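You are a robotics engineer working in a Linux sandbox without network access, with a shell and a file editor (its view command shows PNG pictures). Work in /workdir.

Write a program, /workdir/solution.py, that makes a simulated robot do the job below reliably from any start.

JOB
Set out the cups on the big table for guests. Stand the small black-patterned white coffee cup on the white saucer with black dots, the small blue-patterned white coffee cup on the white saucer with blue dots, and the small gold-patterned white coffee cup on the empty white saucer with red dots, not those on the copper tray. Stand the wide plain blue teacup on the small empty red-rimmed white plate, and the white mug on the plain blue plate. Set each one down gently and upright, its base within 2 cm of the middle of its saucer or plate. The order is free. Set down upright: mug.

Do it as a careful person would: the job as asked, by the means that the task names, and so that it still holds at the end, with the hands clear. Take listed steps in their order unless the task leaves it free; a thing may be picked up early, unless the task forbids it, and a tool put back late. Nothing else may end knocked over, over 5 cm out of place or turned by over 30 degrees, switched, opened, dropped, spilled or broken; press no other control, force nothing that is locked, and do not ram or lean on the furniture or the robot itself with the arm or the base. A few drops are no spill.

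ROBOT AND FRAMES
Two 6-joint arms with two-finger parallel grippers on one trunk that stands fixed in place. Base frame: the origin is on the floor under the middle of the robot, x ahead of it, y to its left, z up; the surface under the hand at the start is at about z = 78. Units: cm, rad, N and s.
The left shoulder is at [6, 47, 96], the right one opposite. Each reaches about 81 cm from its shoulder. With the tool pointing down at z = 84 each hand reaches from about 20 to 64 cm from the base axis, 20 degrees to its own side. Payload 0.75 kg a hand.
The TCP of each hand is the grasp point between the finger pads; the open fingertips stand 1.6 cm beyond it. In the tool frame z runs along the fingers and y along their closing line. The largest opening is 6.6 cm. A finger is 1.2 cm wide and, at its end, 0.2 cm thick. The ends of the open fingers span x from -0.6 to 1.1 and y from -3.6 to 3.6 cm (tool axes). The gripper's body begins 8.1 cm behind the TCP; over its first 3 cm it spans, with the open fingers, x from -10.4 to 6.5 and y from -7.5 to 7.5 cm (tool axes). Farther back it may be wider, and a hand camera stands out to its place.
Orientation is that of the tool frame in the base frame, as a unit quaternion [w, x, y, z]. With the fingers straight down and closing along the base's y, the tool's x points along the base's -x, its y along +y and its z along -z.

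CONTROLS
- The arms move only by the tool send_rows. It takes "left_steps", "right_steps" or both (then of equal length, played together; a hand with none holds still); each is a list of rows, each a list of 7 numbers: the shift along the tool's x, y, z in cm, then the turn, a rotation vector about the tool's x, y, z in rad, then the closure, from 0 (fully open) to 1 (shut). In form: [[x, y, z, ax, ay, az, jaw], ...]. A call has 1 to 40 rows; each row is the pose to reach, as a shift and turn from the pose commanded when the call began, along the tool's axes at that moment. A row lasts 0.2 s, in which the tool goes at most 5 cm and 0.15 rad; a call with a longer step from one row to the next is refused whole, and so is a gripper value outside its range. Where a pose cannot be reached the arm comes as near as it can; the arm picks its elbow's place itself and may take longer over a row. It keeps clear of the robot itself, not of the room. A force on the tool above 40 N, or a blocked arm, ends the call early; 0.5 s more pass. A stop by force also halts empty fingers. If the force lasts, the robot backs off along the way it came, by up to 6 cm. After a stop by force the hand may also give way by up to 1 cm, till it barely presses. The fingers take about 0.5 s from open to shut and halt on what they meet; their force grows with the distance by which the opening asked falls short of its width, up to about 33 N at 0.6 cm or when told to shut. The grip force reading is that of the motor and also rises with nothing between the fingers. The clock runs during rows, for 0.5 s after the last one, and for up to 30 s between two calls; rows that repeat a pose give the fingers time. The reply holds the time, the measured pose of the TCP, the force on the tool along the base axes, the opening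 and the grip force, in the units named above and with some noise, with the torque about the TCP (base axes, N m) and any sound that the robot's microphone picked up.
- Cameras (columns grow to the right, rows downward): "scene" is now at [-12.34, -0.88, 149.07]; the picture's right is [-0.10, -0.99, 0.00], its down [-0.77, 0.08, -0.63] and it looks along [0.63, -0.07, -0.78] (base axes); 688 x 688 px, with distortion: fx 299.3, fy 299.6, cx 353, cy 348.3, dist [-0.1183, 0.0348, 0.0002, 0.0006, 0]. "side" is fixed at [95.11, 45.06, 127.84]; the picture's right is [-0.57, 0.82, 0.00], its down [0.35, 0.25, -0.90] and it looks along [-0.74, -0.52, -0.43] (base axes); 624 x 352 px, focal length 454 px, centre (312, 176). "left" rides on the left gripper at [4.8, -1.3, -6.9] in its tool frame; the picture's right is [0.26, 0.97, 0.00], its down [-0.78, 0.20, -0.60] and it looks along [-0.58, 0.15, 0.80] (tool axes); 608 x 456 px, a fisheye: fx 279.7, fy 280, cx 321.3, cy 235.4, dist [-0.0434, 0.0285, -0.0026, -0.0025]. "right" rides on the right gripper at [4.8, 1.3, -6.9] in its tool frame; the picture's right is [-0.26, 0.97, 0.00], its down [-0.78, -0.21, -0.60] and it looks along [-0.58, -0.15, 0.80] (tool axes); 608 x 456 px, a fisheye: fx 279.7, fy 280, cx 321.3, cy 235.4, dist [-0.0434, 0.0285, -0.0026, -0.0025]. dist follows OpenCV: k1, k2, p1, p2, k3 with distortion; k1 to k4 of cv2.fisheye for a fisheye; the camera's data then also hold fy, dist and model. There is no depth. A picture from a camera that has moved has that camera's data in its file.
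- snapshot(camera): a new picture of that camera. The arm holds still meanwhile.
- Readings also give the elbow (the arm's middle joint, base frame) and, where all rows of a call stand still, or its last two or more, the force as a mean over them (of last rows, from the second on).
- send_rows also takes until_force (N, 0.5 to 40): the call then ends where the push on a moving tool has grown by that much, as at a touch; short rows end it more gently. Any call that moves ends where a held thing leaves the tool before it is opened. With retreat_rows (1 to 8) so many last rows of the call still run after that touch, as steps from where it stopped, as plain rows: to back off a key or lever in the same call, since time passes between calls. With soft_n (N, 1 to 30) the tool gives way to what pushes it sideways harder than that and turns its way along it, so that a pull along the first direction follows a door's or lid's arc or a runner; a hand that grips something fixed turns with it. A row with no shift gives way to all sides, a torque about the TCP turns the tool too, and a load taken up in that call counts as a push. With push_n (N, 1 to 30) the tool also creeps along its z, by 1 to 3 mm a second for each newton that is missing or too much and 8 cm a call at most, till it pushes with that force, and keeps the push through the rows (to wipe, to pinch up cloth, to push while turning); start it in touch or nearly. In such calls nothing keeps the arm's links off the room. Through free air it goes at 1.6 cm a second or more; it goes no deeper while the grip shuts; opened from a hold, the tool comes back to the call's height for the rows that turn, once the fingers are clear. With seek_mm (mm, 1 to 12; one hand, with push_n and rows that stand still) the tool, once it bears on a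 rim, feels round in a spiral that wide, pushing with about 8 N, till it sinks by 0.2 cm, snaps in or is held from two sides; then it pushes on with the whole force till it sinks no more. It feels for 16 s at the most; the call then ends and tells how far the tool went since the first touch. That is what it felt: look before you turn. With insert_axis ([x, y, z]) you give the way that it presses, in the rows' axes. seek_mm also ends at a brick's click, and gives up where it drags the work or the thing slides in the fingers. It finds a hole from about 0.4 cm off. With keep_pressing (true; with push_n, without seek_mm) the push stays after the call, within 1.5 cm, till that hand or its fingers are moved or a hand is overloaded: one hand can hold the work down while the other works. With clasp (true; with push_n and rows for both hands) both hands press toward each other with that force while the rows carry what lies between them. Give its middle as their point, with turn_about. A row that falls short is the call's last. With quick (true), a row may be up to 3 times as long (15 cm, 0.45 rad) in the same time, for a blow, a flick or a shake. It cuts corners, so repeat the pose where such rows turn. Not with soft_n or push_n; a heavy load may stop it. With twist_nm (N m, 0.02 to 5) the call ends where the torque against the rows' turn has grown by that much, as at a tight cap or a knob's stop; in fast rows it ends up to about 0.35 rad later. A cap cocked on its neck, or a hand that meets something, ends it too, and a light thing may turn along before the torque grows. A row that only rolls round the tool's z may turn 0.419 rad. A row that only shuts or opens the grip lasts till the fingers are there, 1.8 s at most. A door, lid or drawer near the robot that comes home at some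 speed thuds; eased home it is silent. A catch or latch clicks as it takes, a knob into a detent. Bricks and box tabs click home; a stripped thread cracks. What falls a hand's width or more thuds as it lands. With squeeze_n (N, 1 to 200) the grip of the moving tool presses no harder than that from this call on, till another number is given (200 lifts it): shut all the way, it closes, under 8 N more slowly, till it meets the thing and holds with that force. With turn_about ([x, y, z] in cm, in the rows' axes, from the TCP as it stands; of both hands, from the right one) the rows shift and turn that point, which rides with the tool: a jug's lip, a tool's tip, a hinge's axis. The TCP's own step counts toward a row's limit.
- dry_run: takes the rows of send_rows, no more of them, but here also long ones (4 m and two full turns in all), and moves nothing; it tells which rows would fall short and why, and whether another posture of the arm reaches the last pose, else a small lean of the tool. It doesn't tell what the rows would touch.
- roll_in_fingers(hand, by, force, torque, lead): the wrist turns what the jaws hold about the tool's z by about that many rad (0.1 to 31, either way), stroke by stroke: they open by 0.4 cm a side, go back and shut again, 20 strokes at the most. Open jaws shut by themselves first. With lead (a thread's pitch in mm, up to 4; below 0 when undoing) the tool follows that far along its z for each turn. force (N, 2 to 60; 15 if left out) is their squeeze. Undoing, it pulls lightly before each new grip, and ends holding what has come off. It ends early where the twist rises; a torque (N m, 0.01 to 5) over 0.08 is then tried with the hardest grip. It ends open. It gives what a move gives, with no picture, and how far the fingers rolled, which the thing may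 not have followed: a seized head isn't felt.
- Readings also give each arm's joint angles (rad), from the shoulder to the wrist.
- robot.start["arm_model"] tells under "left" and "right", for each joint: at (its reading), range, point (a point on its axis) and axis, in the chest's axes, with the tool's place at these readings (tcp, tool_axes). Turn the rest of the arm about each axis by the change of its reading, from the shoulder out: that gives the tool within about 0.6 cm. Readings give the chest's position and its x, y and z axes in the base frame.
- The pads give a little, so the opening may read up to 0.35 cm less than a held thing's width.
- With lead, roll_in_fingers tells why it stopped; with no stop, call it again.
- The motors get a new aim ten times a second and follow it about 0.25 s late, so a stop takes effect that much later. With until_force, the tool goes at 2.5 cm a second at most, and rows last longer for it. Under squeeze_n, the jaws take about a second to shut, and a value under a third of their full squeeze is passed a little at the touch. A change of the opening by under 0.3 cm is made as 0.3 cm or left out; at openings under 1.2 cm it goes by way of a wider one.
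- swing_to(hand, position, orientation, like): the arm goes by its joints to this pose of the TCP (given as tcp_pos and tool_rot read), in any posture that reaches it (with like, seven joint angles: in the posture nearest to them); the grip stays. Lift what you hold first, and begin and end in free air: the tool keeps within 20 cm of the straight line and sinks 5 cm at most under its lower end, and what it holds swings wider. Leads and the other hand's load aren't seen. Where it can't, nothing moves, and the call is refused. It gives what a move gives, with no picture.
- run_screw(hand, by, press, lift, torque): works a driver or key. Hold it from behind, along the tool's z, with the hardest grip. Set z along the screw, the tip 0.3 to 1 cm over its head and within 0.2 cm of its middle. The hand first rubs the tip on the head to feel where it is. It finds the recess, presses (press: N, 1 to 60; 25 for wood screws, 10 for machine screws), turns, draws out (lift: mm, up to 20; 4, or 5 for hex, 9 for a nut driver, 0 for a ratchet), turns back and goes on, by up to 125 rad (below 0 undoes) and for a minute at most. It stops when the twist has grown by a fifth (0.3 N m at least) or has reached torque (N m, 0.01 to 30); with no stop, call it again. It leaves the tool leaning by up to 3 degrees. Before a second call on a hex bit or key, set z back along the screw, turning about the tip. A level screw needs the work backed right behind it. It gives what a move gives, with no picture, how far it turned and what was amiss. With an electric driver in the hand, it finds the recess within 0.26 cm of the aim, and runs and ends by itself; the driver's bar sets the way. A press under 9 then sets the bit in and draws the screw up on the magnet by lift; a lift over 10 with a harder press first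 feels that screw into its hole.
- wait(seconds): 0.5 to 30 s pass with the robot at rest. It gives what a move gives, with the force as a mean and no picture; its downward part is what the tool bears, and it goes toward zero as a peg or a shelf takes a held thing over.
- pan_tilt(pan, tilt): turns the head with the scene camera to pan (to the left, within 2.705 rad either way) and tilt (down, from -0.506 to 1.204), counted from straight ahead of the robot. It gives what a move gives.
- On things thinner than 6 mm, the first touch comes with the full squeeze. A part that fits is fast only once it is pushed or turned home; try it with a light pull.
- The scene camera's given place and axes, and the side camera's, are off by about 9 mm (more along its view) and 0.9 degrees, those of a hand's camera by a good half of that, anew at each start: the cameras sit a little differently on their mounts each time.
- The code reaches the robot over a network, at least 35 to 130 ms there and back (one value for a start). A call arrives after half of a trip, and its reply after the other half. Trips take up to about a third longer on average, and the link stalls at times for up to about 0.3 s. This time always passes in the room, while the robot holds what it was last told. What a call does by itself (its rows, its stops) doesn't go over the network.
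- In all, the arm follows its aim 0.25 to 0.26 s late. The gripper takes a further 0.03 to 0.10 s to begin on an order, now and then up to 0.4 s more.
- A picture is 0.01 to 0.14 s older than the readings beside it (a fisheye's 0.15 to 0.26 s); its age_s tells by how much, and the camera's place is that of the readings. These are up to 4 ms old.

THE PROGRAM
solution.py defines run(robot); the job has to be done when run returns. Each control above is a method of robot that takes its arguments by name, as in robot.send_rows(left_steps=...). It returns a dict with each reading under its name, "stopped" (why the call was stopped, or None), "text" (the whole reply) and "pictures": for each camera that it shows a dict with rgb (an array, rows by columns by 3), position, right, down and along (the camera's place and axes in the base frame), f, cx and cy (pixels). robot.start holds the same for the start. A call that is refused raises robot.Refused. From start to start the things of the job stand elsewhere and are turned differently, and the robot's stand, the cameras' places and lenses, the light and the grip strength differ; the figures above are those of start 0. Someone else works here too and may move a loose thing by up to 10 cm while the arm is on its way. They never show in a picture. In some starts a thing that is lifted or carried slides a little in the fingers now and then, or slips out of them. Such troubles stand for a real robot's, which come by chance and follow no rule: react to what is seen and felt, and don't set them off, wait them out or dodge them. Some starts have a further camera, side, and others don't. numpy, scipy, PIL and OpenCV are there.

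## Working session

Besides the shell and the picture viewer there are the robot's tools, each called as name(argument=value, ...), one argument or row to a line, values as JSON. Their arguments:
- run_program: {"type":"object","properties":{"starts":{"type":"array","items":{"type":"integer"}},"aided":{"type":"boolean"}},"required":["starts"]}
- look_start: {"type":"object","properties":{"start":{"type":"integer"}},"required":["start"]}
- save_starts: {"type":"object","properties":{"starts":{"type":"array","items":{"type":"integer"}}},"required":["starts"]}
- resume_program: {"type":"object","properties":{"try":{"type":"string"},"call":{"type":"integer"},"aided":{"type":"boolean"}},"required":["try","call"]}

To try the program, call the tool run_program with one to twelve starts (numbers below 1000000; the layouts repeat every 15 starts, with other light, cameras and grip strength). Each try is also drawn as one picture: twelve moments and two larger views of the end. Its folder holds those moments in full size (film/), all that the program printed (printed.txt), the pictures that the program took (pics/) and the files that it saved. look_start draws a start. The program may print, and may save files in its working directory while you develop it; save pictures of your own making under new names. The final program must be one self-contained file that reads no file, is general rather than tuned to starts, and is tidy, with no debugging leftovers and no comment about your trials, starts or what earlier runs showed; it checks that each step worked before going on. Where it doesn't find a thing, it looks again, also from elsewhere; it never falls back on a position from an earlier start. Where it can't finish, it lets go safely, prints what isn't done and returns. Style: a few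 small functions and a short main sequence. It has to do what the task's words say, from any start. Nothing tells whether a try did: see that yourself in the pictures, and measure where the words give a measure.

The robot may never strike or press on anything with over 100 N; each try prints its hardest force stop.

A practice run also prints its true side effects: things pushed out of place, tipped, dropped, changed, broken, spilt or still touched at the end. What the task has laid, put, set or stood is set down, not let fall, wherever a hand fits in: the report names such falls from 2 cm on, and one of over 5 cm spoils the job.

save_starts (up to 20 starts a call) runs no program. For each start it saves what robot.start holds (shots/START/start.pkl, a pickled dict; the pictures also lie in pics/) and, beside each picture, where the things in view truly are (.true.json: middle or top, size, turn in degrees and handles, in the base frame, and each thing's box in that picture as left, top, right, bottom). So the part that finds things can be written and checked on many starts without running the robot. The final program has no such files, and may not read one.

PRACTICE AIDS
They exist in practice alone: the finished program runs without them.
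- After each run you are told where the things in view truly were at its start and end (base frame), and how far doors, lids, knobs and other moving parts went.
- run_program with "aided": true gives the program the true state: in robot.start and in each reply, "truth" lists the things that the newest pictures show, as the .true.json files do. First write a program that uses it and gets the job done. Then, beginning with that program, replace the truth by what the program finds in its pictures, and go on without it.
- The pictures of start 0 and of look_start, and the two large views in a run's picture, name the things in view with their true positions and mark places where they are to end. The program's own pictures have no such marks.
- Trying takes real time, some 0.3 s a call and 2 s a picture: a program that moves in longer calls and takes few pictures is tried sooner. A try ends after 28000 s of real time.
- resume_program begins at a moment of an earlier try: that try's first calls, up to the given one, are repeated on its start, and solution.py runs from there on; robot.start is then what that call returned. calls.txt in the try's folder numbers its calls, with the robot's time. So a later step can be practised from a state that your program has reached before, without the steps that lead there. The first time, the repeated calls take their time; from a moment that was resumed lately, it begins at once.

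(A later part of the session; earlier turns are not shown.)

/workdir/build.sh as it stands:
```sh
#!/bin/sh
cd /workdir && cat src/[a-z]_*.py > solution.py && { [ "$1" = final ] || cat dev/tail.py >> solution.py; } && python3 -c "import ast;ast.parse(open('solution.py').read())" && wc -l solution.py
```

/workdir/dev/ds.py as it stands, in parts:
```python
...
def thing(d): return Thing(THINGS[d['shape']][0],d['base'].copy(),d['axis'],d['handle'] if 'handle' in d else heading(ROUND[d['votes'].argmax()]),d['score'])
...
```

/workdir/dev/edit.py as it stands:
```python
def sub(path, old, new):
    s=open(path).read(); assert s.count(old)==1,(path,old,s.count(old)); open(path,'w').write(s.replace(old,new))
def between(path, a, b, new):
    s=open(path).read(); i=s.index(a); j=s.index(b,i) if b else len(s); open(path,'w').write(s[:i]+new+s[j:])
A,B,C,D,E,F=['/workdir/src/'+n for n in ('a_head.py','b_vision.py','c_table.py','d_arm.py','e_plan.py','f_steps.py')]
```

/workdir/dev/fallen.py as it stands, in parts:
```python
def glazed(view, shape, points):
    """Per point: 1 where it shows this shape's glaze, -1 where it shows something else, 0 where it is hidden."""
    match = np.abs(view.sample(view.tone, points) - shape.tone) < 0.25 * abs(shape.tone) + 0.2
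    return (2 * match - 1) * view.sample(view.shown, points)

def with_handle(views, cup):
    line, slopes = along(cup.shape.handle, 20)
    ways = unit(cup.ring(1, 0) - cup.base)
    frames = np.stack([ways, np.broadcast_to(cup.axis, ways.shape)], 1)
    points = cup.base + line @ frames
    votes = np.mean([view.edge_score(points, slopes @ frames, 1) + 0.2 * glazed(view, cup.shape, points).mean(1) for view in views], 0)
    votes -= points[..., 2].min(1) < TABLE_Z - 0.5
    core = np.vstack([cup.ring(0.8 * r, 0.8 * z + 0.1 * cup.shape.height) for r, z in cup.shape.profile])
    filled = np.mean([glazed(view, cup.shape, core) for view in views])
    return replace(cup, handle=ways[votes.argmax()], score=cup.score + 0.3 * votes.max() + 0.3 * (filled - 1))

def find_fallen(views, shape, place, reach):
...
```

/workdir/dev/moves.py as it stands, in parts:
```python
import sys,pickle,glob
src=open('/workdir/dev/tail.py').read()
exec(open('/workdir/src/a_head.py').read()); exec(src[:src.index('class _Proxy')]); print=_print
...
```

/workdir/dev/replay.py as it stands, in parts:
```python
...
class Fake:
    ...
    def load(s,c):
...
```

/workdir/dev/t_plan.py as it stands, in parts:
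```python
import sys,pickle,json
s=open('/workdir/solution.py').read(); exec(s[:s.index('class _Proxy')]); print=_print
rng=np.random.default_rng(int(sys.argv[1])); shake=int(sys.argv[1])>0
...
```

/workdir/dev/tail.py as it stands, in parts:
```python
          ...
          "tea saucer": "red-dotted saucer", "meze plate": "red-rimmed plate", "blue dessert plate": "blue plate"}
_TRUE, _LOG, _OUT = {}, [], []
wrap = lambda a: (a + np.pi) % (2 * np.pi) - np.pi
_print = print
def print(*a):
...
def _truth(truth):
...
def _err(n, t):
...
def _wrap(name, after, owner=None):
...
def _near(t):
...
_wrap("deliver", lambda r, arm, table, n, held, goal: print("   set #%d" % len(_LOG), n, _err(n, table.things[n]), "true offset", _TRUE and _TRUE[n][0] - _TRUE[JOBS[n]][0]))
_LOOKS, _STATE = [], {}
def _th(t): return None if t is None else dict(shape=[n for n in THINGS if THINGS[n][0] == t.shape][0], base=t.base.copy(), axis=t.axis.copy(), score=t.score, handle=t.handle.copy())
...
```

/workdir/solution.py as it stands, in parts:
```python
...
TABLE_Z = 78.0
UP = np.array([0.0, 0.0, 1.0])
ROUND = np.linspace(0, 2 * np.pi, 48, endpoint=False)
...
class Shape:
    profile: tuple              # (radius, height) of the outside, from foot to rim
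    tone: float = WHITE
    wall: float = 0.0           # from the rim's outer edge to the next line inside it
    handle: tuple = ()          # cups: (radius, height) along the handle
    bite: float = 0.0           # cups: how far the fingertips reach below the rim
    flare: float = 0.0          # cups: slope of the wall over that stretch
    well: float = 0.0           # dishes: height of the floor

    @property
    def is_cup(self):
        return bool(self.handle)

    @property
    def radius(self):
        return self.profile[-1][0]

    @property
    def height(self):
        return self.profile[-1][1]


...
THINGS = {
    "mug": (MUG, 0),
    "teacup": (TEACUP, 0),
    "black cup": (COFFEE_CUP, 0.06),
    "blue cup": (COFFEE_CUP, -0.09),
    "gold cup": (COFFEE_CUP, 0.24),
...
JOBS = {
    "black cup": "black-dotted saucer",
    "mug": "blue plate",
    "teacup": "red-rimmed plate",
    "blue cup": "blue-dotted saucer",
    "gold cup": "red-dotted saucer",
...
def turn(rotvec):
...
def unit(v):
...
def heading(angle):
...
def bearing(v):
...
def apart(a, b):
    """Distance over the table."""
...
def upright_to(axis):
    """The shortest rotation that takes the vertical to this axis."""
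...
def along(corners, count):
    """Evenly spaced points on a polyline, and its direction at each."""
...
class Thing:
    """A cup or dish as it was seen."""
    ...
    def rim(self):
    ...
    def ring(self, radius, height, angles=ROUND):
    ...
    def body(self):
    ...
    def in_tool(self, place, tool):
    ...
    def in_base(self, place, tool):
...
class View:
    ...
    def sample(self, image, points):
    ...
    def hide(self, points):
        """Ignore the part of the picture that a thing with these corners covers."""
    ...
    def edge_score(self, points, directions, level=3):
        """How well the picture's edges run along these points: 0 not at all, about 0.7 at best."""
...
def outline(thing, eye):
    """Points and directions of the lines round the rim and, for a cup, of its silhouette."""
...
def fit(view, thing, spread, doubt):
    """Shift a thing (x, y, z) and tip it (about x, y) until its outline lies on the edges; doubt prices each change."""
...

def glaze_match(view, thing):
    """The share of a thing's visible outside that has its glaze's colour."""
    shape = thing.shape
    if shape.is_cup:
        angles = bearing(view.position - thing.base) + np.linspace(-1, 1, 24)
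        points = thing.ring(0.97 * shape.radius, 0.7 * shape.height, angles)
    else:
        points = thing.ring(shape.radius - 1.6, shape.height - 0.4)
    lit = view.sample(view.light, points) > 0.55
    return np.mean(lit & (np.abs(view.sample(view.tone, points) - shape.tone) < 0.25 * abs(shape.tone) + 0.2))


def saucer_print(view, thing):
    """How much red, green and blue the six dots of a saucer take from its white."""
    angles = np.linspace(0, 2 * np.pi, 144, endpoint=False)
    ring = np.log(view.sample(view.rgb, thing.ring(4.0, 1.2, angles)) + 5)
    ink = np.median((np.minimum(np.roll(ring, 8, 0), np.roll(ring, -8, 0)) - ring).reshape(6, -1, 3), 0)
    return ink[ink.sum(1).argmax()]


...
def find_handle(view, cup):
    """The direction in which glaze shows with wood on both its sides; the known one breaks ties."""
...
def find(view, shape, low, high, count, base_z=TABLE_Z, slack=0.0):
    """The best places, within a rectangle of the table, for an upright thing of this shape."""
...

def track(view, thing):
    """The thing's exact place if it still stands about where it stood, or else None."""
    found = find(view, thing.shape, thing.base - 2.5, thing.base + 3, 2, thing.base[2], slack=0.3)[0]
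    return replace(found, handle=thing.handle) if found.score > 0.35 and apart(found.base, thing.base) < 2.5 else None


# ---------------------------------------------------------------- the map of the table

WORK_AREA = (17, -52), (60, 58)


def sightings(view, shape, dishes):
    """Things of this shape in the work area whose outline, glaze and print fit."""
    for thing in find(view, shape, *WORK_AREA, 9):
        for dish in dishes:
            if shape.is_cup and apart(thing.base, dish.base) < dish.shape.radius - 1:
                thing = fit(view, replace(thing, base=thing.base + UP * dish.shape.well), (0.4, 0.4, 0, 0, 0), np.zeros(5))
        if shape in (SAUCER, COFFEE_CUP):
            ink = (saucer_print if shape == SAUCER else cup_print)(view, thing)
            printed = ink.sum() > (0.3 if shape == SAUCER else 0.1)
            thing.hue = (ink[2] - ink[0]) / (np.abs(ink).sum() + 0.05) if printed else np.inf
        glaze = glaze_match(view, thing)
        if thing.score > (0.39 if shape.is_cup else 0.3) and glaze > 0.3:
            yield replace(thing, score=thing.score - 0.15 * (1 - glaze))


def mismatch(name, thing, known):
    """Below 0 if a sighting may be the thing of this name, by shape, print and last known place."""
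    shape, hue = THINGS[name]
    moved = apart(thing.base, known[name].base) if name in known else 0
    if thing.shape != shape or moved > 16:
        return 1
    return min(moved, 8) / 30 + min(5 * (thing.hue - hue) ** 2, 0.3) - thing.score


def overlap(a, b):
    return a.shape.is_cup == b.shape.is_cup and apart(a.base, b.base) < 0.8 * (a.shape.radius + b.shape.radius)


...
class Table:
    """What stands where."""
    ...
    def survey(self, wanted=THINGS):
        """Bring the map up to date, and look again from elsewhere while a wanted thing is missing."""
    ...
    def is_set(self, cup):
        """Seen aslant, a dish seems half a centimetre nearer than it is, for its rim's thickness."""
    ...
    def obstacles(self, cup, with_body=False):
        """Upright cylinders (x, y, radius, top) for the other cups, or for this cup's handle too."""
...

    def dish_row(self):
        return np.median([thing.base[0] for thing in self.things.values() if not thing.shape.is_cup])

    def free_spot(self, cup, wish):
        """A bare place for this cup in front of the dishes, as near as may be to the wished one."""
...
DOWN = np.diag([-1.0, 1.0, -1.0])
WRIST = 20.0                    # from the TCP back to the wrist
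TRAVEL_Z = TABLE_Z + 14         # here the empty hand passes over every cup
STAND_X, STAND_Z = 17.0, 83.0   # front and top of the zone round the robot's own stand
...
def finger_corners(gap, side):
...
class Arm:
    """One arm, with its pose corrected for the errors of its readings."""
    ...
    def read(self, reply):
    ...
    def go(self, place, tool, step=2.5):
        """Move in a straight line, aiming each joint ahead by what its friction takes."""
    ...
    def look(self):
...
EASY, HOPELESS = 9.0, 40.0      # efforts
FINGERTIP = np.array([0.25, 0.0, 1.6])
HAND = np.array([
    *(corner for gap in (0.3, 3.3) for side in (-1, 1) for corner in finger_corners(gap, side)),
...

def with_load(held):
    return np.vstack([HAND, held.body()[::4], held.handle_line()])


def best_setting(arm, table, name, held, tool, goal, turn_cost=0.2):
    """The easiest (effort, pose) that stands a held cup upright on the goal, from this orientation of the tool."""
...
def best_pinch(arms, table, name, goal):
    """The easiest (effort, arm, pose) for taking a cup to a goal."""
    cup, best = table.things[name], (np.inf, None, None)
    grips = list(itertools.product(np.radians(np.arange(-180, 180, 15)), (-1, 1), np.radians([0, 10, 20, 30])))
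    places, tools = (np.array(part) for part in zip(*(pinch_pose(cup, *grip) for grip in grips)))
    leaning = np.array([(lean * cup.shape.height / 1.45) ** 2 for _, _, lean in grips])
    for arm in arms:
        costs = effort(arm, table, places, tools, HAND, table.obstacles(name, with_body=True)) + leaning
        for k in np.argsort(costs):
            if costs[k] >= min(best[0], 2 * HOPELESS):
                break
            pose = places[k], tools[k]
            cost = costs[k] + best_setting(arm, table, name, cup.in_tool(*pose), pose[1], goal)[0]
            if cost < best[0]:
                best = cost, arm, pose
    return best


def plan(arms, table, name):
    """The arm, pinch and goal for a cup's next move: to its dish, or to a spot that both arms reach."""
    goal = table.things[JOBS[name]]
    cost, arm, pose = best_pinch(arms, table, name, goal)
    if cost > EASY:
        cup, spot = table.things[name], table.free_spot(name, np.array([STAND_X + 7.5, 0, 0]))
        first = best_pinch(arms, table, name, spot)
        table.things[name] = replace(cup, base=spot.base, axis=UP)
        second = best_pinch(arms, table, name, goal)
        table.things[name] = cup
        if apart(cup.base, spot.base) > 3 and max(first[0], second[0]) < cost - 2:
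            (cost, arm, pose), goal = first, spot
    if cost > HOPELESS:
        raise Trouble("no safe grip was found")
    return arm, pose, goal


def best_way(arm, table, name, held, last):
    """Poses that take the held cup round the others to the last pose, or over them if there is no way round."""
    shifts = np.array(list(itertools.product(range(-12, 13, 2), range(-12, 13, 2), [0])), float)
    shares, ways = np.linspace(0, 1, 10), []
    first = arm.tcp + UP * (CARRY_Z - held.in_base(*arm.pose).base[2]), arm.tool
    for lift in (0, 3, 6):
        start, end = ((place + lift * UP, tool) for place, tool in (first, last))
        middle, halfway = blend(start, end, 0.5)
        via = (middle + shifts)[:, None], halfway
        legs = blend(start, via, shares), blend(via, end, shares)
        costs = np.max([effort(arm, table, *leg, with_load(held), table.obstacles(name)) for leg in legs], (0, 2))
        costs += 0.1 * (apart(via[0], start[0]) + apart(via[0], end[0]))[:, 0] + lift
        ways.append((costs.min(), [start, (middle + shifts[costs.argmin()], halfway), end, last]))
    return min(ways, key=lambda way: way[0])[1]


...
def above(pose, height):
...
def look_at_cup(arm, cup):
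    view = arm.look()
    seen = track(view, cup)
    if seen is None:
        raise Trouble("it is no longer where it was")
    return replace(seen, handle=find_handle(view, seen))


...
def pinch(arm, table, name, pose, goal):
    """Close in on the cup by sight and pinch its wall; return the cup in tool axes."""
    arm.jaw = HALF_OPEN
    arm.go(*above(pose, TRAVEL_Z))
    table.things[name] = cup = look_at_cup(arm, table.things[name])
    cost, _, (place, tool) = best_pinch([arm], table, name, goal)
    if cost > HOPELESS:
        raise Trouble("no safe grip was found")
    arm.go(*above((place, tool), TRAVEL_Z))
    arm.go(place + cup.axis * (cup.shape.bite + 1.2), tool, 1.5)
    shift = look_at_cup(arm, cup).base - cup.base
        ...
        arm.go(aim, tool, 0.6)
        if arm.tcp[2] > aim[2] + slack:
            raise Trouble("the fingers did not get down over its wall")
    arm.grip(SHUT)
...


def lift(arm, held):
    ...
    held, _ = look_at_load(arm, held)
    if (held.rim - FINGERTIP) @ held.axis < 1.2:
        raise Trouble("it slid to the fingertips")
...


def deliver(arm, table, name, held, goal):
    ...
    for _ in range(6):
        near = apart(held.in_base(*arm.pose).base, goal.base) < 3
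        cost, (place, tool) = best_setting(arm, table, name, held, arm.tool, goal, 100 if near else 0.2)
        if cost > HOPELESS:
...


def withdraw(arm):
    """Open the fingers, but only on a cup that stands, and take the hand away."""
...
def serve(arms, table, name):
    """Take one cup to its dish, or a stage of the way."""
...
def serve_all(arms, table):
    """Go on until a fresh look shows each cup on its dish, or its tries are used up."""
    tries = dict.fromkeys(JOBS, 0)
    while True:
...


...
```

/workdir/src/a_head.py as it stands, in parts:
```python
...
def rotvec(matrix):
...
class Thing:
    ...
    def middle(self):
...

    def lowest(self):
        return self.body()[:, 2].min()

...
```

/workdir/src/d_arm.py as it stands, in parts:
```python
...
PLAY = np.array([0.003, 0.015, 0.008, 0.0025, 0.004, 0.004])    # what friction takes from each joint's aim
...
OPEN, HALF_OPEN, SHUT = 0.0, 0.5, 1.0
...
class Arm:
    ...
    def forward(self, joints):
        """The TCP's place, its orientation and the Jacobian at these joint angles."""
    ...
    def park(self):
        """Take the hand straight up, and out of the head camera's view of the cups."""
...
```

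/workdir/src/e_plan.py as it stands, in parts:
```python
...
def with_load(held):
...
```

View /tmp/v.png

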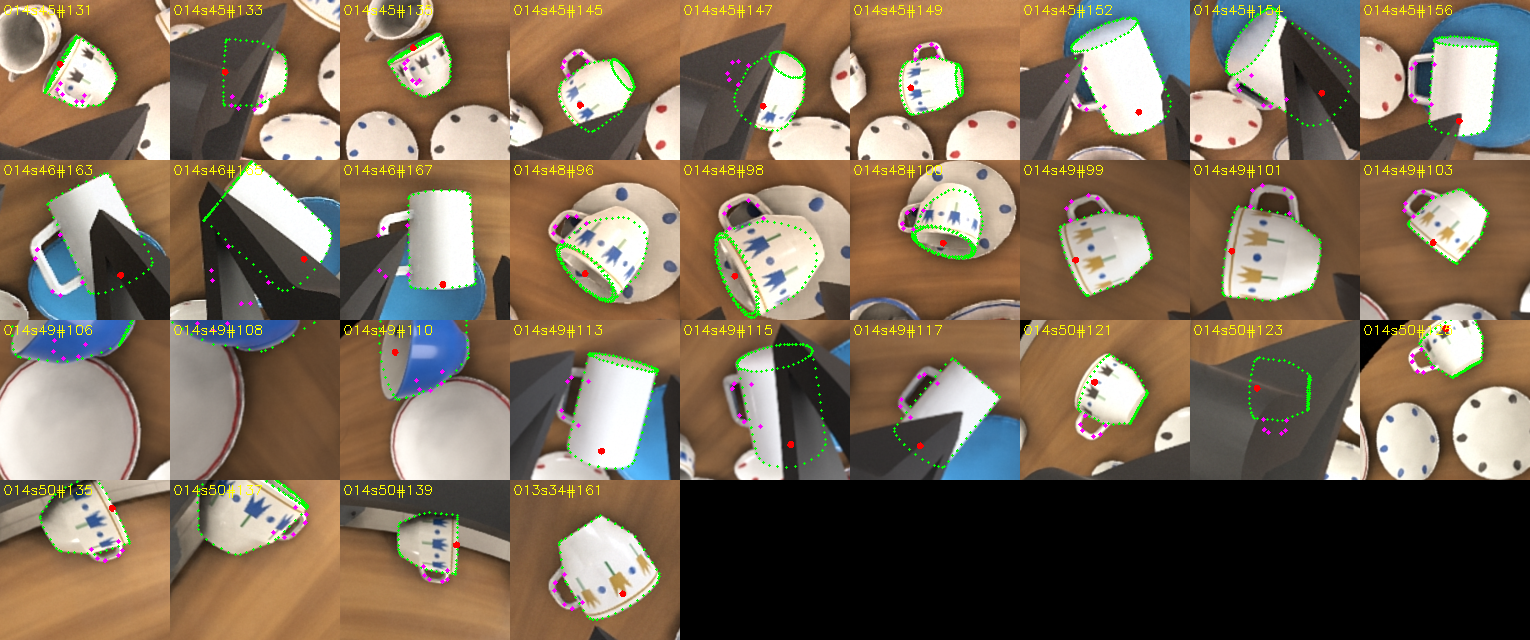

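```bash
cd /workdir && export OMP_NUM_THREADS=1 OPENBLAS_NUM_THREADS=1 && python3 - <<'E'
exec(open('/workdir/dev/edit.py').read())
sub(A,'''    @property
    def tilt(self):
        return np.arccos(np.clip(self.axis[2], -1, 1))
''','''    @property
    def fallen(self):
        return self.axis[2] < np.cos(0.25)
''')
sub(A,'''    def lowest(self):''','''    def lowest_z(self):''')
# vision
between(B,'def glaze_match','def saucer_print','''def glazed(view, shape, points):
    return np.abs(view.sample(view.tone, points) - shape.tone) < 0.25 * abs(shape.tone) + 0.2


def glaze_match(view, thing):
    """The share of a thing's visible outside that has its glaze's colour."""
    shape = thing.shape
    if shape.is_cup:
        angles = bearing(view.position - thing.base) + np.linspace(-1, 1, 24)
        points = thing.ring(0.97 * shape.radius, 0.7 * shape.height, angles)
    else:
        points = thing.ring(shape.radius - 1.6, shape.height - 0.4)
    return np.mean(glazed(view, shape, points) & (view.sample(view.light, points) > 0.55))


''')
between(B,'def track',None,'''def track(view, thing):
    """The thing's exact place if it is still about where it was, or else None."""
    if thing.fallen:
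        found = fit([view], thing, (0.5, 0.5, 0.4, 0.06, 0.06), (0.01, 0.01, 0.03, 1, 1))
    else:
        found = find(view, thing.shape, thing.base - 2.5, thing.base + 3, 2, thing.base[2], slack=0.3)[0]
    return replace(found, handle=thing.handle) if found.score > 0.35 and apart(found.base, thing.base) < 2.5 else None


def weigh_pose(views, cup):
    """Give a cup in any pose the handle that fits best, and add to its score how well handle and glaze fit."""
    def glaze(points):
        return np.mean([(2 * glazed(view, cup.shape, points) - 1) * view.sample(view.shown, points) for view in views], (0, -1))

    line, slopes = along(cup.shape.handle, 20)
    frames = np.array([(way, cup.axis) for way in cup.ring(1, 0) - cup.base])
    handles = cup.base + line @ frames
    votes = np.mean([view.edge_score(handles, slopes @ frames, 1) for view in views], 0) + 0.2 * glaze(handles)
    votes -= handles[..., 2].min(1) < TABLE_Z - 0.5
    filled = glaze(cup.middle + 0.8 * (cup.body() - cup.middle))
    return replace(cup, handle=frames[votes.argmax(), 0], score=cup.score + 0.3 * (votes.max() + filled - 1))


def find_in_any_pose(views, cup, reach):
    """The cup as it stands, leans or lies within reach of where it was."""
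    steps = np.arange(-reach, reach + 0.1, 0.6)
    shifts, guesses = np.array(list(itertools.product(steps, steps, (0.3, 1.1)))), []
    for tilt, way in [(0, 0.0), *itertools.product((0.4, 0.8, 1.2, 1.5), ROUND[::2])]:
        guess = Thing(cup.shape, np.zeros(3), turn(tilt * heading(way)) @ UP)
        guess.base = np.r_[(cup.middle - guess.middle)[:2], TABLE_Z - guess.lowest_z()]
        outlines = [(view, *outline(guess, view.position)) for view in views]
        scores = sum(view.edge_score(points[::2] + shifts[:, None], directions[::2], 0) for view, points, directions in outlines)
        guesses.append(replace(guess, base=guess.base + shifts[scores.argmax()], score=scores.max()))
    found = sorted(guesses, key=lambda guess: -guess.score)[:10]
    for spread in (0.15, 0.06):
        found = [fit(views, guess, (0.4, 0.4, 0.4, spread, spread), np.zeros(5)) for guess in found]
    return max((weigh_pose(views, guess) for guess in found), key=lambda guess: guess.score)
''')
# table
sub(C,'''    def dish_row(self):''','''    def ground(self):
        """The same for what only a leaning hand can meet: the dishes, the table and what stands behind the dishes."""
        dishes = [[*thing.base[:2], thing.shape.radius, thing.rim[2]] for thing in self.things.values() if not thing.shape.is_cup]
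        return np.array(dishes + [[0, 0, 1000, TABLE_Z], [self.dish_row() + 1008, 0, 1000, TABLE_Z + 8]])

    def dish_row(self):''')
# planning
between(E,'HAND = np.array','def with_load','''FINGERS = np.array([corner for gap in (0.3, 3.3) for side in (-1, 1) for corner in finger_corners(gap, side)])
CASING = np.array([*itertools.product((3, 7), (-3.4, 0, 3.4), [-5]),                            # camera
                   *itertools.product((-10.4, -5, 0, 6.5), (-7.5, -3.7, 0, 3.7, 7.5), [-8.1])])  # body
HAND = np.vstack([FINGERS, CASING])


def clearance(points, cylinders):
    beside = apart(points[..., None, :], cylinders[:, :3]) - cylinders[:, 2]
    return np.maximum(beside, points[..., 2:] - cylinders[:, 3]).min((-1, -2))


def strain(arm, places, tools):
    """How awkward these poses are for the arm: stretched out, rolled far round, or with a wrist too straight to steer."""
    wrist = places - WRIST * tools[..., 2] @ arm.skew - arm.shoulder
    reach = np.linalg.norm(wrist + UP * np.maximum(TRAVEL_Z - places[..., 2:], 0), axis=-1)
    outward = unit((places - arm.shoulder) * [1, 1, 0])
    roll = np.arccos(np.clip((outward * unit(-tools[..., 0] * [1, 1, 0])).sum(-1), -1, 1))
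    forearm = np.arccos(np.minimum(np.linalg.norm(wrist, axis=-1) / ARM_LENGTH, 1)) - np.arcsin(unit(wrist)[..., 2])
    bend = -np.sin(forearm) * (outward * tools[..., 2]).sum(-1) - np.cos(forearm) * tools[..., 2, 2]
    return (reach - 51) / 3, (reach - 56) / 0.6, (roll - 1.2) / 0.3, (0.4 - bend) / 0.08


def effort(arm, table, places, tools, corners, obstacles):
    """The price of these poses: for the arm's strain and for want of room round the corners."""
    points, casing = (places[..., None, :] + part @ np.swapaxes(tools, -1, -2) for part in (corners, CASING))
    stand = np.maximum(points[..., 0] - STAND_X, points[..., 2] - STAND_Z).min(-1)
    room = np.min([clearance(points, obstacles), clearance(casing, table.ground()), stand], 0)
    among_clutter = points[..., 0].max(-1) - table.dish_row() - 6
    excess = *strain(arm, places, tools), (2.5 - room) / 1.0, (1 - room) / 0.3, among_clutter / 3
    return sum(np.maximum(value, 0) ** 2 for value in excess)


def pinch_pose(cup, yaw, side, lean):
    """The pose with one finger inside the cup's wall and one outside."""
    shape, frame = cup.shape, upright_to(cup.axis) @ turn(yaw * UP) @ DOWN
    tool = frame @ turn([side * shape.flare, 0, 0]) @ turn([0, -lean, 0])
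    wall = cup.rim + side * (shape.radius - shape.wall / 2) * frame[:, 1]
    return wall - tool @ (FINGERTIP - UP * shape.bite * min(1.15 * np.cos(lean), 1)), tool


''')
between(E,'    grips = list(','        for k in np.argsort','''    leans = np.arange(-50, 51, 10) if cup.fallen else np.arange(0, 31, 10)
    grips = list(itertools.product(ROUND[::2], (-1, 1), np.radians(leans)))
    places, tools = (np.array(part) for part in zip(*(pinch_pose(cup, *grip) for grip in grips)))
    leaning = np.array([(lean * (3 if cup.fallen else cup.shape.height / 1.45)) ** 2 for _, _, lean in grips])
    approach = np.array([places, places + cup.axis * (cup.shape.bite + 1.2)])
    for arm in arms:
        costs = effort(arm, table, approach, tools, HAND, table.obstacles(name, with_body=True)).max(0) + leaning
''')
between(E,'def plan','        first = best_pinch','''def plan(arms, table, name):
    """The arm, pinch and goal for a cup's next move: back on its foot, to its dish, or to a spot that both arms reach."""
    cup = table.things[name]
    goal = table.free_spot(name, cup.base) if cup.fallen else table.things[JOBS[name]]
    cost, arm, pose = best_pinch(arms, table, name, goal)
    if cost > EASY:
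        spot = table.free_spot(name, np.array([STAND_X + 7.5, 0, 0]))
''')
sub(E,'held.in_base(*arm.pose).base[2]','held.in_base(*arm.pose).lowest_z()')
sub(D,'WRIST = 20.0                    # from the TCP back to the wrist','WRIST, ARM_LENGTH = 20.0, 60.6  # from the TCP back to the wrist, and from there to the shoulder')
# steps
sub(F,'''    return replace(seen, handle=find_handle(view, seen))
''','''    return seen if seen.fallen else replace(seen, handle=find_handle(view, seen))


def look_round(arm, table, name, cup):
    """Three views of the cup's place, without the other cups."""
    views = []
    for swing in (-0.7, 0, 0.7):
        tool = turn((bearing(cup.base - arm.shoulder) + swing) * UP) @ DOWN @ turn([0, -0.3, 0])
        arm.go(np.r_[min(cup.middle[0], table.dish_row()), cup.middle[1], TABLE_Z] - tool @ [1, 0, 18], tool)
        views.append(arm.look())
        for other in table.seen & JOBS.keys() - {name}:
            views[-1].hide(table.things[other].body())
    return views


def examine(arms, table, name):
    """Find out whether a cup that is missing or gives trouble has fallen over, and how it lies."""
    cup = table.things[name]
    arm = min(arms, key=lambda arm: apart(arm.shoulder, cup.base))
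    try:
        for reach in (9, 2.4):
            cup = find_in_any_pose(look_round(arm, table, name, cup), cup, reach)
    finally:
        withdraw(arm)
    if cup.score > 0.35 and (cup.fallen or name not in table.seen):
        table.things[name] = cup
        table.seen.add(name)
''')
between(F,'    arm.go(*above((place, tool), TRAVEL_Z))','    shift =','''    before = place + cup.axis * (cup.shape.bite + 1.2), tool
    arm.go(*above(before, TRAVEL_Z))
    arm.go(*before, 1.5)
''')
sub(F,'if arm.tcp[2] > aim[2] + slack:','if (arm.tcp - aim) @ cup.axis > slack:')
sub(F,'CARRY_Z - held.in_base(*arm.pose).base[2]','CARRY_Z - held.in_base(*arm.pose).lowest_z()')
sub(F,'if (held.rim - FINGERTIP) @ held.axis < 1.2:','if (FINGERTIP - held.rim) @ held.axis / held.axis[2] < 1.3:')
sub(F,'''        near = apart(held.in_base(*arm.pose).base, goal.base) < 3
''','''        cup = held.in_base(*arm.pose)
        near = apart(cup.base, goal.base) < 3 and not cup.fallen
''')
between(F,'    tries = dict.fromkeys','def run','''    tries, setbacks = dict.fromkeys(JOBS, 0), dict.fromkeys(JOBS, 0)
    while True:
        table.survey()
        name = next((name for name in JOBS if not table.is_set(name) and tries[name] < 8), None)
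        if name is None:
            return
        tries[name] += 1
        try:
            if name in table.things and (name not in table.seen or setbacks[name] > 1):
                examine(arms, table, name)
            serve(arms, table, name)
            setbacks[name] = 0
        except Trouble as trouble:
            print(f"{name}: {trouble}")
            setbacks[name] += 1


''')
T='/workdir/dev/tail.py'
sub(T,'_TRUE, _LOG, _OUT = {}, [], []','_TRUE, _LOG, _OUT = {}, [], []\nThing.tilt = property(lambda t: np.arccos(np.clip(t.axis[2], -1, 1)))')
sub(T,'_LOOKS, _STATE = [], {}','''_wrap("find_in_any_pose", lambda r, views, cup, reach: print("   pose #%d" % len(_LOG), _near(r), "%.2f" % r.score, r.middle, "axis %.0f handle %.0f" % (np.degrees(bearing(r.axis)), np.degrees(bearing(r.handle))), _TRUE and _TRUE[_near(r)][1], _err(_near(r), replace(r, base=r.base + r.handle * r.fallen * {8.5: 1.6, 6.2: 1.3, 5.2: 0.85}[r.shape.height]))))
_LOOKS, _STATE = [], {}''')
E
./build.sh; python3 dev/t_plan.py 0 > /tmp/p2.txt; diff /tmp/p1.txt /tmp/p2.txt | grep '^>' ; cat > dev/t_right.py <<'E'
import sys,pickle,json,time
s=open('/workdir/solution.py').read(); exec(s[:s.index('class _Proxy')]); print=_print
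rng=np.random.default_rng(int(sys.argv[1])); ok={}
for i in range(45):
    st=pickle.load(open(f'/workdir/shots/{i%15}/start.pkl','rb'))
    class R: start=st
    arms=[Arm(R,'left'),Arm(R,'right')]; t=Table(R,arms)
    T=_truth(json.load(open(f'/workdir/shots/{i%15}/pics/000_scene.true.json'))['things'])
    t.things={n:Thing(THINGS[n][0],np.r_[c[:2],78],handle=heading(np.radians(y))*(n in JOBS)) for n,(c,y,_) in T.items()}
    k=rng.choice([0,1,3,4]); n=list(JOBS)[k]
    for m in list(JOBS)[:k]: t.things[m].base=t.things[JOBS[m]].floor
    shape=THINGS[n][0]; start=t.things[n].base
    for _ in range(500):
        tilt=np.radians(89 if n=='mug' else rng.choice([66,71,87])); way=rng.uniform(0,2*np.pi); axis=heading(way)*np.sin(tilt)+UP*np.cos(tilt)
        mid=start+rng.uniform(0,.6)*(t.things[JOBS[n]].base-start)+heading(way)*3
        c=Thing(shape,np.zeros(3),axis); c.base=np.r_[(mid-c.middle)[:2],78-c.lowest_z()]
        h=heading(way+rng.choice([-1,1])*np.pi/2)*.9-UP*.4; c.handle=unit(h-axis*(h@axis))
        if all(apart(c.body(),o.base).min()>o.shape.radius-(0 if o.shape.is_cup else 1) for m,o in t.things.items() if m!=n): break
    t.things[n]=c; t0=time.time()
    try:
        arm,pose,goal=plan(arms,t,n); cost=best_pinch([arm],t,n,goal)[0]; held=c.in_tool(*pose); p=best_setting(arm,t,n,held,pose[1],goal)[1]
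        r='%s %.0f tilts %.0f %.0f'%(arm.side[0],cost,np.degrees(np.arccos(-pose[1][2,2])),np.degrees(np.arccos(-p[1][2,2])))
    except Trouble: r='FAIL'
    ok.setdefault((n=='mug',round(np.degrees(tilt))),[]).append(r!='FAIL')
    if len(sys.argv)>2 and (r=='FAIL' or sys.argv[2]=='all'): print(n[:4],c.middle[:2].round(),'tilt %.0f way %.0f'%(np.degrees(tilt),np.degrees(way)),r,'%.0fs'%(time.time()-t0))
print({k:'%d/%d'%(sum(v),len(v)) for k,v in ok.items()})
E
python3 dev/t_right.py 0 all | paste - - | column -t -s $'\t'
```

```text
1040 solution.py
> 0 blaL20:4 mugL1:0 teaR7:0 bluR30:7 golL30:6
> 1 blaR10:2 mugL1:0 teaR7:0 bluR20:6 golR1:0> golL20:3
> 2 blaR20:3 mugL1:0 teaR7:0 bluR20:5 golL30:4
> 3 blaL20:4 mugL1:0 teaR7:0 bluR30:5 golL30:7
> 4 blaL10:1 mugL1:0 teaR7:0 bluL1:0> bluR10:3 golL20:4
> 5 blaL10:2 mugL1:0 teaR7:0 bluR30:6 golL30:8
> 6 blaR30:5 mugL1:0 teaR7:0 bluL1:0> bluR10:1 golL30:6
> 7 blaL20:4 mugL1:0 teaR7:0 bluL1:0> bluR20:3 golL20:3
> 8 blaR20:3 mugL1:0 teaR7:0 bluR20:3 golR10:1> golL20:4
> 9 blaR20:4 mugL1:0 teaR7:0 bluL1:0> bluR10:2 golR1:0> golL10:2
> 10 blaR20:4 mugL1:0 teaR7:0 bluR20:5 golL30:6
> 11 blaL10:1 mugL1:0 teaR7:0 bluL1:0> bluR10:3 golL20:5
> 12 blaR20:3 mugL1:0 teaR7:0 bluR20:5 golR1:0> golL20:5
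> 13 blaL20:3 mugL1:0 teaR7:0 bluL1:0> bluR10:3 golL10:2
> 14 blaR20:3 mugL1:0 teaR7:0 bluR30:7 golL30:9bash: column: command not found
```

```bash
cd /workdir && export OMP_NUM_THREADS=1 OPENBLAS_NUM_THREADS=1 && python3 dev/t_right.py 0 all | paste - -
```

```text
gold [28. -9.] tilt 71 way 97 r 11 tilts 51 40 1s	blac [34. -5.] tilt 87 way 196 l 27 tilts 37 50 1s
mug [32. 28.] tilt 89 way 108 l 27 tilts 54 50 1s	blac [32. -5.] tilt 66 way 241 r 16 tilts 33 40 1s
mug [30. 32.] tilt 89 way 206 FAIL 1s	blue [28. 10.] tilt 71 way 122 l 23 tilts 24 50 1s
gold [ 27. -13.] tilt 66 way 224 r 11 tilts 20 50 1s	mug [34. 33.] tilt 89 way 283 l 17 tilts 65 50 1s
gold [ 37. -12.] tilt 87 way 21 FAIL 1s	blac [34. -4.] tilt 87 way 287 r 17 tilts 37 50 1s
gold [30. -7.] tilt 66 way 146 r 9 tilts 49 20 1s	blac [29.  6.] tilt 71 way 108 l 34 tilts 32 40 1s
gold [34. -1.] tilt 66 way 226 l 8 tilts 51 40 1s	mug [29. 36.] tilt 89 way 179 FAIL 1s
blac [32.  2.] tilt 87 way 149 FAIL 1s	blue [34. 10.] tilt 87 way 348 FAIL 1s
blac [28. -4.] tilt 87 way 173 FAIL 1s	gold [31. -0.] tilt 66 way 96 l 5 tilts 33 40 1s
blue [30.  8.] tilt 71 way 335 l 11 tilts 47 50 1s	blue [31.  8.] tilt 66 way 273 l 17 tilts 49 50 1s
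gold [29. -3.] tilt 66 way 124 r 10 tilts 54 40 1s	gold [30. -5.] tilt 66 way 93 l 10 tilts 37 30 1s
blac [35.  4.] tilt 66 way 211 l 6 tilts 47 20 0s	gold [35. -9.] tilt 66 way 104 r 7 tilts 51 40 1s
mug [26. 33.] tilt 89 way 133 FAIL 1s	blue [33.  7.] tilt 66 way 52 l 4 tilts 61 10 0s
blac [25. -0.] tilt 71 way 299 r 19 tilts 31 40 1s	mug [27. 30.] tilt 89 way 137 FAIL 1s
mug [29. 39.] tilt 89 way 111 l 15 tilts 62 50 1s	gold [24. -9.] tilt 71 way 184 r 20 tilts 26 50 1s
blue [31. 11.] tilt 87 way 114 FAIL 1s	gold [ 36. -13.] tilt 66 way 60 l 19 tilts 40 50 1s
gold [28. -4.] tilt 87 way 202 FAIL 1s	blac [26. -3.] tilt 87 way 188 FAIL 1s
blue [22. 17.] tilt 87 way 206 FAIL 1s	gold [27. -9.] tilt 87 way 212 FAIL 1s
gold [ 28. -12.] tilt 66 way 242 r 13 tilts 21 50 1s	blue [35. 13.] tilt 87 way 346 FAIL 1s
blue [30. -0.] tilt 71 way 268 r 18 tilts 32 40 1s	mug [25. 29.] tilt 89 way 228 FAIL 1s
blac [30. -4.] tilt 66 way 243 r 25 tilts 29 40 1s	blue [28. 12.] tilt 66 way 208 l 9 tilts 21 50 0s
blue [32. -3.] tilt 87 way 176 l 33 tilts 37 50 1s	blac [31.  1.] tilt 66 way 288 r 11 tilts 48 30 1s
gold [29. -6.] tilt 87 way 217 FAIL 1s	{(False, 71): '7/7', (False, 87): '3/14', (True, 89): '3/8', (False, 66): '16/16'}
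```

```bash
cd /workdir && export OMP_NUM_THREADS=1 OPENBLAS_NUM_THREADS=1 && cat >> dev/t_right.py <<'E'
E
python3 - <<'E'
s=open('/workdir/dev/t_right.py').read()
s=s.replace("    except Trouble: r='FAIL'","""    except Trouble:
        r='FAIL'
        if len(sys.argv)>2:
            HOPELESS=1000; goal=t.free_spot(n,c.base); cost,arm,pose=best_pinch(arms,t,n,goal); HOPELESS=40
            held=c.in_tool(*pose); p=best_setting(arm,t,n,held,pose[1],goal)[1]
            def parts(pl,tl,corners,obs):
                P,C=pl+corners@tl.T,pl+CASING@tl.T
                return 'tilt %.0f strain %s cups %.1f ground %.1f stand %.1f'%(np.degrees(np.arccos(-tl[2,2])),np.maximum(strain(arm,pl,tl),0).round(0).astype(int),clearance(P,obs),clearance(C,t.ground()),np.maximum(P[:,0]-STAND_X,P[:,2]-STAND_Z).min())
            r+=' %.0f %s | '%(cost,arm.side[0])+parts(pose[0]+c.axis*3.8,pose[1],HAND,t.obstacles(n,True))+' | '+parts(*p,with_load(held),t.obstacles(n))""")
s=s.replace("append(r!='FAIL')","append('FAIL' not in r)").replace("(r=='FAIL' or","('FAIL' in r or").replace(",'%.0fs'%(time.time()-t0)","")
open('/workdir/dev/t_right.py','w').write(s)
E
python3 dev/t_right.py 0 f
```

```text
mug [30. 32.] tilt 89 way 206 FAIL 147 l | tilt 50 strain [0 0 0 3] cups -0.7 ground -0.4 stand -1.8 | tilt 40 strain [0 0 0 0] cups 7.0 ground 4.8 stand 5.8
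gold [ 37. -12.] tilt 87 way 21 FAIL 141 r | tilt 71 strain [3 9 0 1] cups -0.5 ground -0.7 stand 23.6 | tilt 50 strain [0 0 1 0] cups 4.9 ground 3.0 stand 6.9
mug [29. 36.] tilt 89 way 179 FAIL 231 l | tilt 47 strain [0 0 0 8] cups 4.8 ground 2.4 stand -2.6 | tilt 50 strain [0 0 0 0] cups 13.8 ground 2.9 stand 8.3
blac [32.  2.] tilt 87 way 149 FAIL 70 l | tilt 68 strain [0 0 0 6] cups 2.1 ground -0.3 stand -0.3 | tilt 40 strain [1 0 0 0] cups 3.5 ground 2.3 stand 9.5
blue [34. 10.] tilt 87 way 348 FAIL 72 l | tilt 57 strain [2 2 6 0] cups 1.9 ground 0.1 stand 19.7 | tilt 50 strain [1 0 1 0] cups 3.1 ground 1.9 stand 1.6
blac [28. -4.] tilt 87 way 173 FAIL 154 r | tilt 37 strain [0 0 0 0] cups 2.4 ground 2.8 stand -2.2 | tilt 50 strain [0 0 1 0] cups 3.2 ground 0.5 stand 9.4
mug [26. 33.] tilt 89 way 133 FAIL 238 l | tilt 49 strain [0 0 0 9] cups 2.7 ground -0.9 stand -2.3 | tilt 50 strain [0 0 0 0] cups 2.4 ground 2.9 stand 4.4
mug [27. 30.] tilt 89 way 137 FAIL 251 l | tilt 40 strain [ 0  0  0 11] cups 4.9 ground 2.4 stand -1.9 | tilt 50 strain [0 0 0 0] cups 4.9 ground 3.1 stand 6.3
blue [31. 11.] tilt 87 way 114 FAIL 55 l | tilt 41 strain [0 0 0 7] cups 4.2 ground 2.7 stand 2.6 | tilt 50 strain [2 0 0 0] cups 5.7 ground 1.9 stand 0.9
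gold [28. -4.] tilt 87 way 202 FAIL 148 r | tilt 42 strain [0 0 0 1] cups 2.3 ground 2.7 stand -2.2 | tilt 50 strain [2 0 1 0] cups 3.4 ground 1.9 stand 1.4
blac [26. -3.] tilt 87 way 188 FAIL 155 r | tilt 37 strain [0 0 0 0] cups 0.3 ground 2.8 stand -2.2 | tilt 50 strain [1 0 0 0] cups 1.6 ground 0.4 stand 8.4
blue [22. 17.] tilt 87 way 206 FAIL 164 l | tilt 37 strain [0 0 2 0] cups 2.4 ground 2.8 stand -2.2 | tilt 50 strain [0 0 0 0] cups 2.8 ground 1.7 stand 2.9
gold [27. -9.] tilt 87 way 212 FAIL 181 r | tilt 37 strain [0 0 0 5] cups 4.1 ground 2.8 stand -2.1 | tilt 50 strain [0 0 2 0] cups 0.1 ground -0.1 stand 8.3
blue [35. 13.] tilt 87 way 346 FAIL 43 l | tilt 55 strain [2 3 0 0] cups 0.8 ground -0.0 stand 21.1 | tilt 50 strain [0 0 1 0] cups 2.5 ground 3.0 stand 4.4
mug [25. 29.] tilt 89 way 228 FAIL 131 l | tilt 80 strain [0 0 0 0] cups -0.4 ground -0.5 stand -2.1 | tilt 50 strain [0 0 0 0] cups 2.4 ground 2.9 stand 4.4
gold [29. -6.] tilt 87 way 217 FAIL 74 r | tilt 38 strain [0 0 0 5] cups 4.2 ground 2.8 stand -0.3 | tilt 50 strain [0 0 3 2] cups 7.2 ground 1.9 stand 0.9
{(False, 71): '7/7', (False, 87): '3/14', (True, 89): '3/8', (False, 66): '16/16'}
```

```bash
cd /workdir && cat > dev/probe_guard.py <<'E'

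def run(robot):
    import re
    arm = Arm(robot, "left")
    other = Arm(robot, "right"); other.park()
    arm.jaw = HALF_OPEN
    out = []
    base = turn(np.radians(-90) * UP) @ DOWN
    arm.go(np.array([24, 8, 100.0]), base)
    arm.go(np.array([6, 8, 100.0]), base)
    origin, axes, _ = arm.forward(arm.joints + PLAY * arm.lead)
    for way in (0, 30, 60, 90, 120, 150, 180, 210, 330):
        line = f"low side {way}:"
        for tilt in (0, 30, 40, 50, 60):
            low = heading(np.radians(way))
            spin = turn(np.radians(way + 90) * UP) if way not in (0, 180) else turn(np.radians(90) * UP)
            tool = turn(np.radians(90 - way if way <= 180 else 90 - way + 360) * UP * -1) @ base if False else None
            local = turn(np.cross(low, UP) * np.radians(tilt))
            tool = base @ local
            place = np.array([6, 8, 0.0]) + 6 * tool[:, 2] * [1, 1, 0]
            zs = np.arange(92, 80, -0.33)
            rows = [[*(np.r_[place[:2], z] - origin) @ axes, *rotvec(axes.T @ tool), 0.5] for z in zs]
            r = robot.dry_run(left_steps=np.array(rows).tolist())
            m = re.search(r"rows? (\d+)", r["text"])
            model = -min((HAND @ tool.T)[:, 2])
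            line += f"  {tilt}: " + (f"{zs[int(m.group(1)) - 1]:.1f}{'b' if 'body' in r['text'] else 'r'}" if m and 'short' in r["text"] else "ok") + f" ({model:.1f})"
        out.append(line + "  lowest dir %s" % (-tool[2]).round(2))
    print("\n".join(out))
E
cat src/a_head.py src/b_vision.py src/c_table.py src/d_arm.py src/e_plan.py dev/probe_guard.py > solution.py
```

```text
(no output)
```

run_program(
  starts=[29],
  aided=true,
)

```text
start 29: the program ran to its end; ended at 13 s after 48 calls; force stops 0; side effects: none; picture: runs/015_start29/film.png
truly, at the start (base frame, cm): black patterned coffee cup middle [28.7, 1.1, 80.6], turned 2.0 degrees; black patterned coffee saucer middle [43.0, -0.3, 78.8], turned -90.0 degrees; blue patterned coffee cup middle [27.1, 14.2, 80.6], turned -3.0 degrees; blue patterned coffee saucer middle [43.0, -12.3, 78.8], turned -90.0 degrees; gold patterned coffee cup middle [23.7, -13.6, 80.6], turned 58.0 degrees; tea saucer middle [43.0, 11.7, 78.8], turned -90.0 degrees; teacup middle [27.0, -26.9, 81.1], turned -90.0 degrees; meze plate middle [41.0, -26.0, 79.0], turned -90.0 degrees; mug middle [27.6, 27.7, 82.3], turned -90.0 degrees; blue dessert plate middle [42.2, 31.2, 79.0], turned 177.0 degrees; sugar cube middle [55.0, -19.1, 79.1], turned -91.0 degrees; sugar cube middle [55.0, -21.0, 79.1], turned -92.0 degrees; sugar cube middle [55.0, -22.9, 79.1], turned -90.0 degrees; sugar bowl middle [56.0, -21.2, 79.8], turned -90.0 degrees; sugar cube middle [57.0, -19.1, 79.1], turned -93.0 degrees; sugar cube middle [57.0, -21.0, 79.1], turned -93.0 degrees
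truly, at the end (base frame, cm): black patterned coffee cup middle [28.7, 1.1, 80.6], turned 2.0 degrees; black patterned coffee saucer middle [43.0, -0.3, 78.8], turned -90.0 degrees; blue patterned coffee cup middle [27.1, 14.2, 80.6], turned -3.0 degrees; blue patterned coffee saucer middle [43.0, -12.3, 78.8], turned -90.0 degrees; gold patterned coffee cup middle [23.7, -13.6, 80.6], turned 58.0 degrees; tea saucer middle [43.0, 11.7, 78.8], turned -90.0 degrees; teacup middle [27.0, -26.9, 81.1], turned -90.0 degrees; meze plate middle [41.0, -26.0, 79.0], turned -90.0 degrees; mug middle [27.6, 27.7, 82.3], turned -90.0 degrees; blue dessert plate middle [42.2, 31.2, 79.0], turned 177.0 degrees; walnut middle [53.2, -47.8, 79.9], turned -97.0 degrees; walnut middle [57.0, -45.9, 79.8], turned -179.0 degrees; wooden walnut bowl middle [57.0, -48.7, 80.1], turned -90.0 degrees; walnut middle [57.6, -51.5, 79.9], turned 1.0 degrees; sugar cube middle [55.0, -22.9, 79.1], turned -90.0 degrees; walnut middle [61.0, -47.8, 79.8], turned 104.0 degrees
truly, parts that move: cherry stoner plunger slides from 0 (shut) to 46 (open) mm: -0 at the start, -0 to -0 on the way, -0 at the end
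low side 0:  0: 83.8b (1.6)  30: 83.8b (1.7)  40: 83.8b (1.7)  50: 83.8b (2.1)  60: 83.8b (3.6)  lowest dir [ 0.87 -0.    0.5 ]
low side 30:  0: 83.8b (1.6)  30: 84.4b (2.2)  40: 84.4b (2.2)  50: 84.4b (2.7)  60: 84.1b (4.2)  lowest dir [0.75 0.43 0.5 ]
low side 60:  0: 83.8b (1.6)  30: 84.4b (2.4)  40: 84.7b (2.5)  50: 84.7b (2.6)  60: 84.7b (4.4)  lowest dir [0.43 0.75 0.5 ]
low side 90:  0: 83.8b (1.6)  30: 84.4b (2.4)  40: 84.4b (2.5)  50: 84.7b (2.5)  60: 85.1b (2.8)  lowest dir [0.   0.87 0.5 ]
low side 120:  0: 83.8b (1.6)  30: 84.4b (2.3)  40: 84.4b (2.4)  50: 84.7b (3.8)  60: 84.7b (6.1)  lowest dir [-0.43  0.75  0.5 ]
low side 150:  0: 83.8b (1.6)  30: 84.1b (2.0)  40: 84.1b (2.0)  50: 84.1b (4.6)  60: 85.4b (7.0)  lowest dir [-0.75  0.43  0.5 ]
low side 180:  0: 83.8b (1.6)  30: 83.8b (1.5)  40: 83.8b (1.4)  50: 83.8b (2.8)  60: 86.1b (5.0)  lowest dir [-0.87  0.    0.5 ]
low side 210:  0: 83.8b (1.6)  30: 84.1b (2.0)  40: 84.1b (2.0)  50: 84.1b (4.6)  60: 85.4b (7.0)  lowest dir [-0.75 -0.43  0.5 ]
low side 330:  0: 83.8b (1.6)  30: 84.4b (2.2)  40: 84.4b (2.2)  50: 84.4b (2.7)  60: 84.1b (4.2)  lowest dir [ 0.75 -0.43  0.5 ]
```

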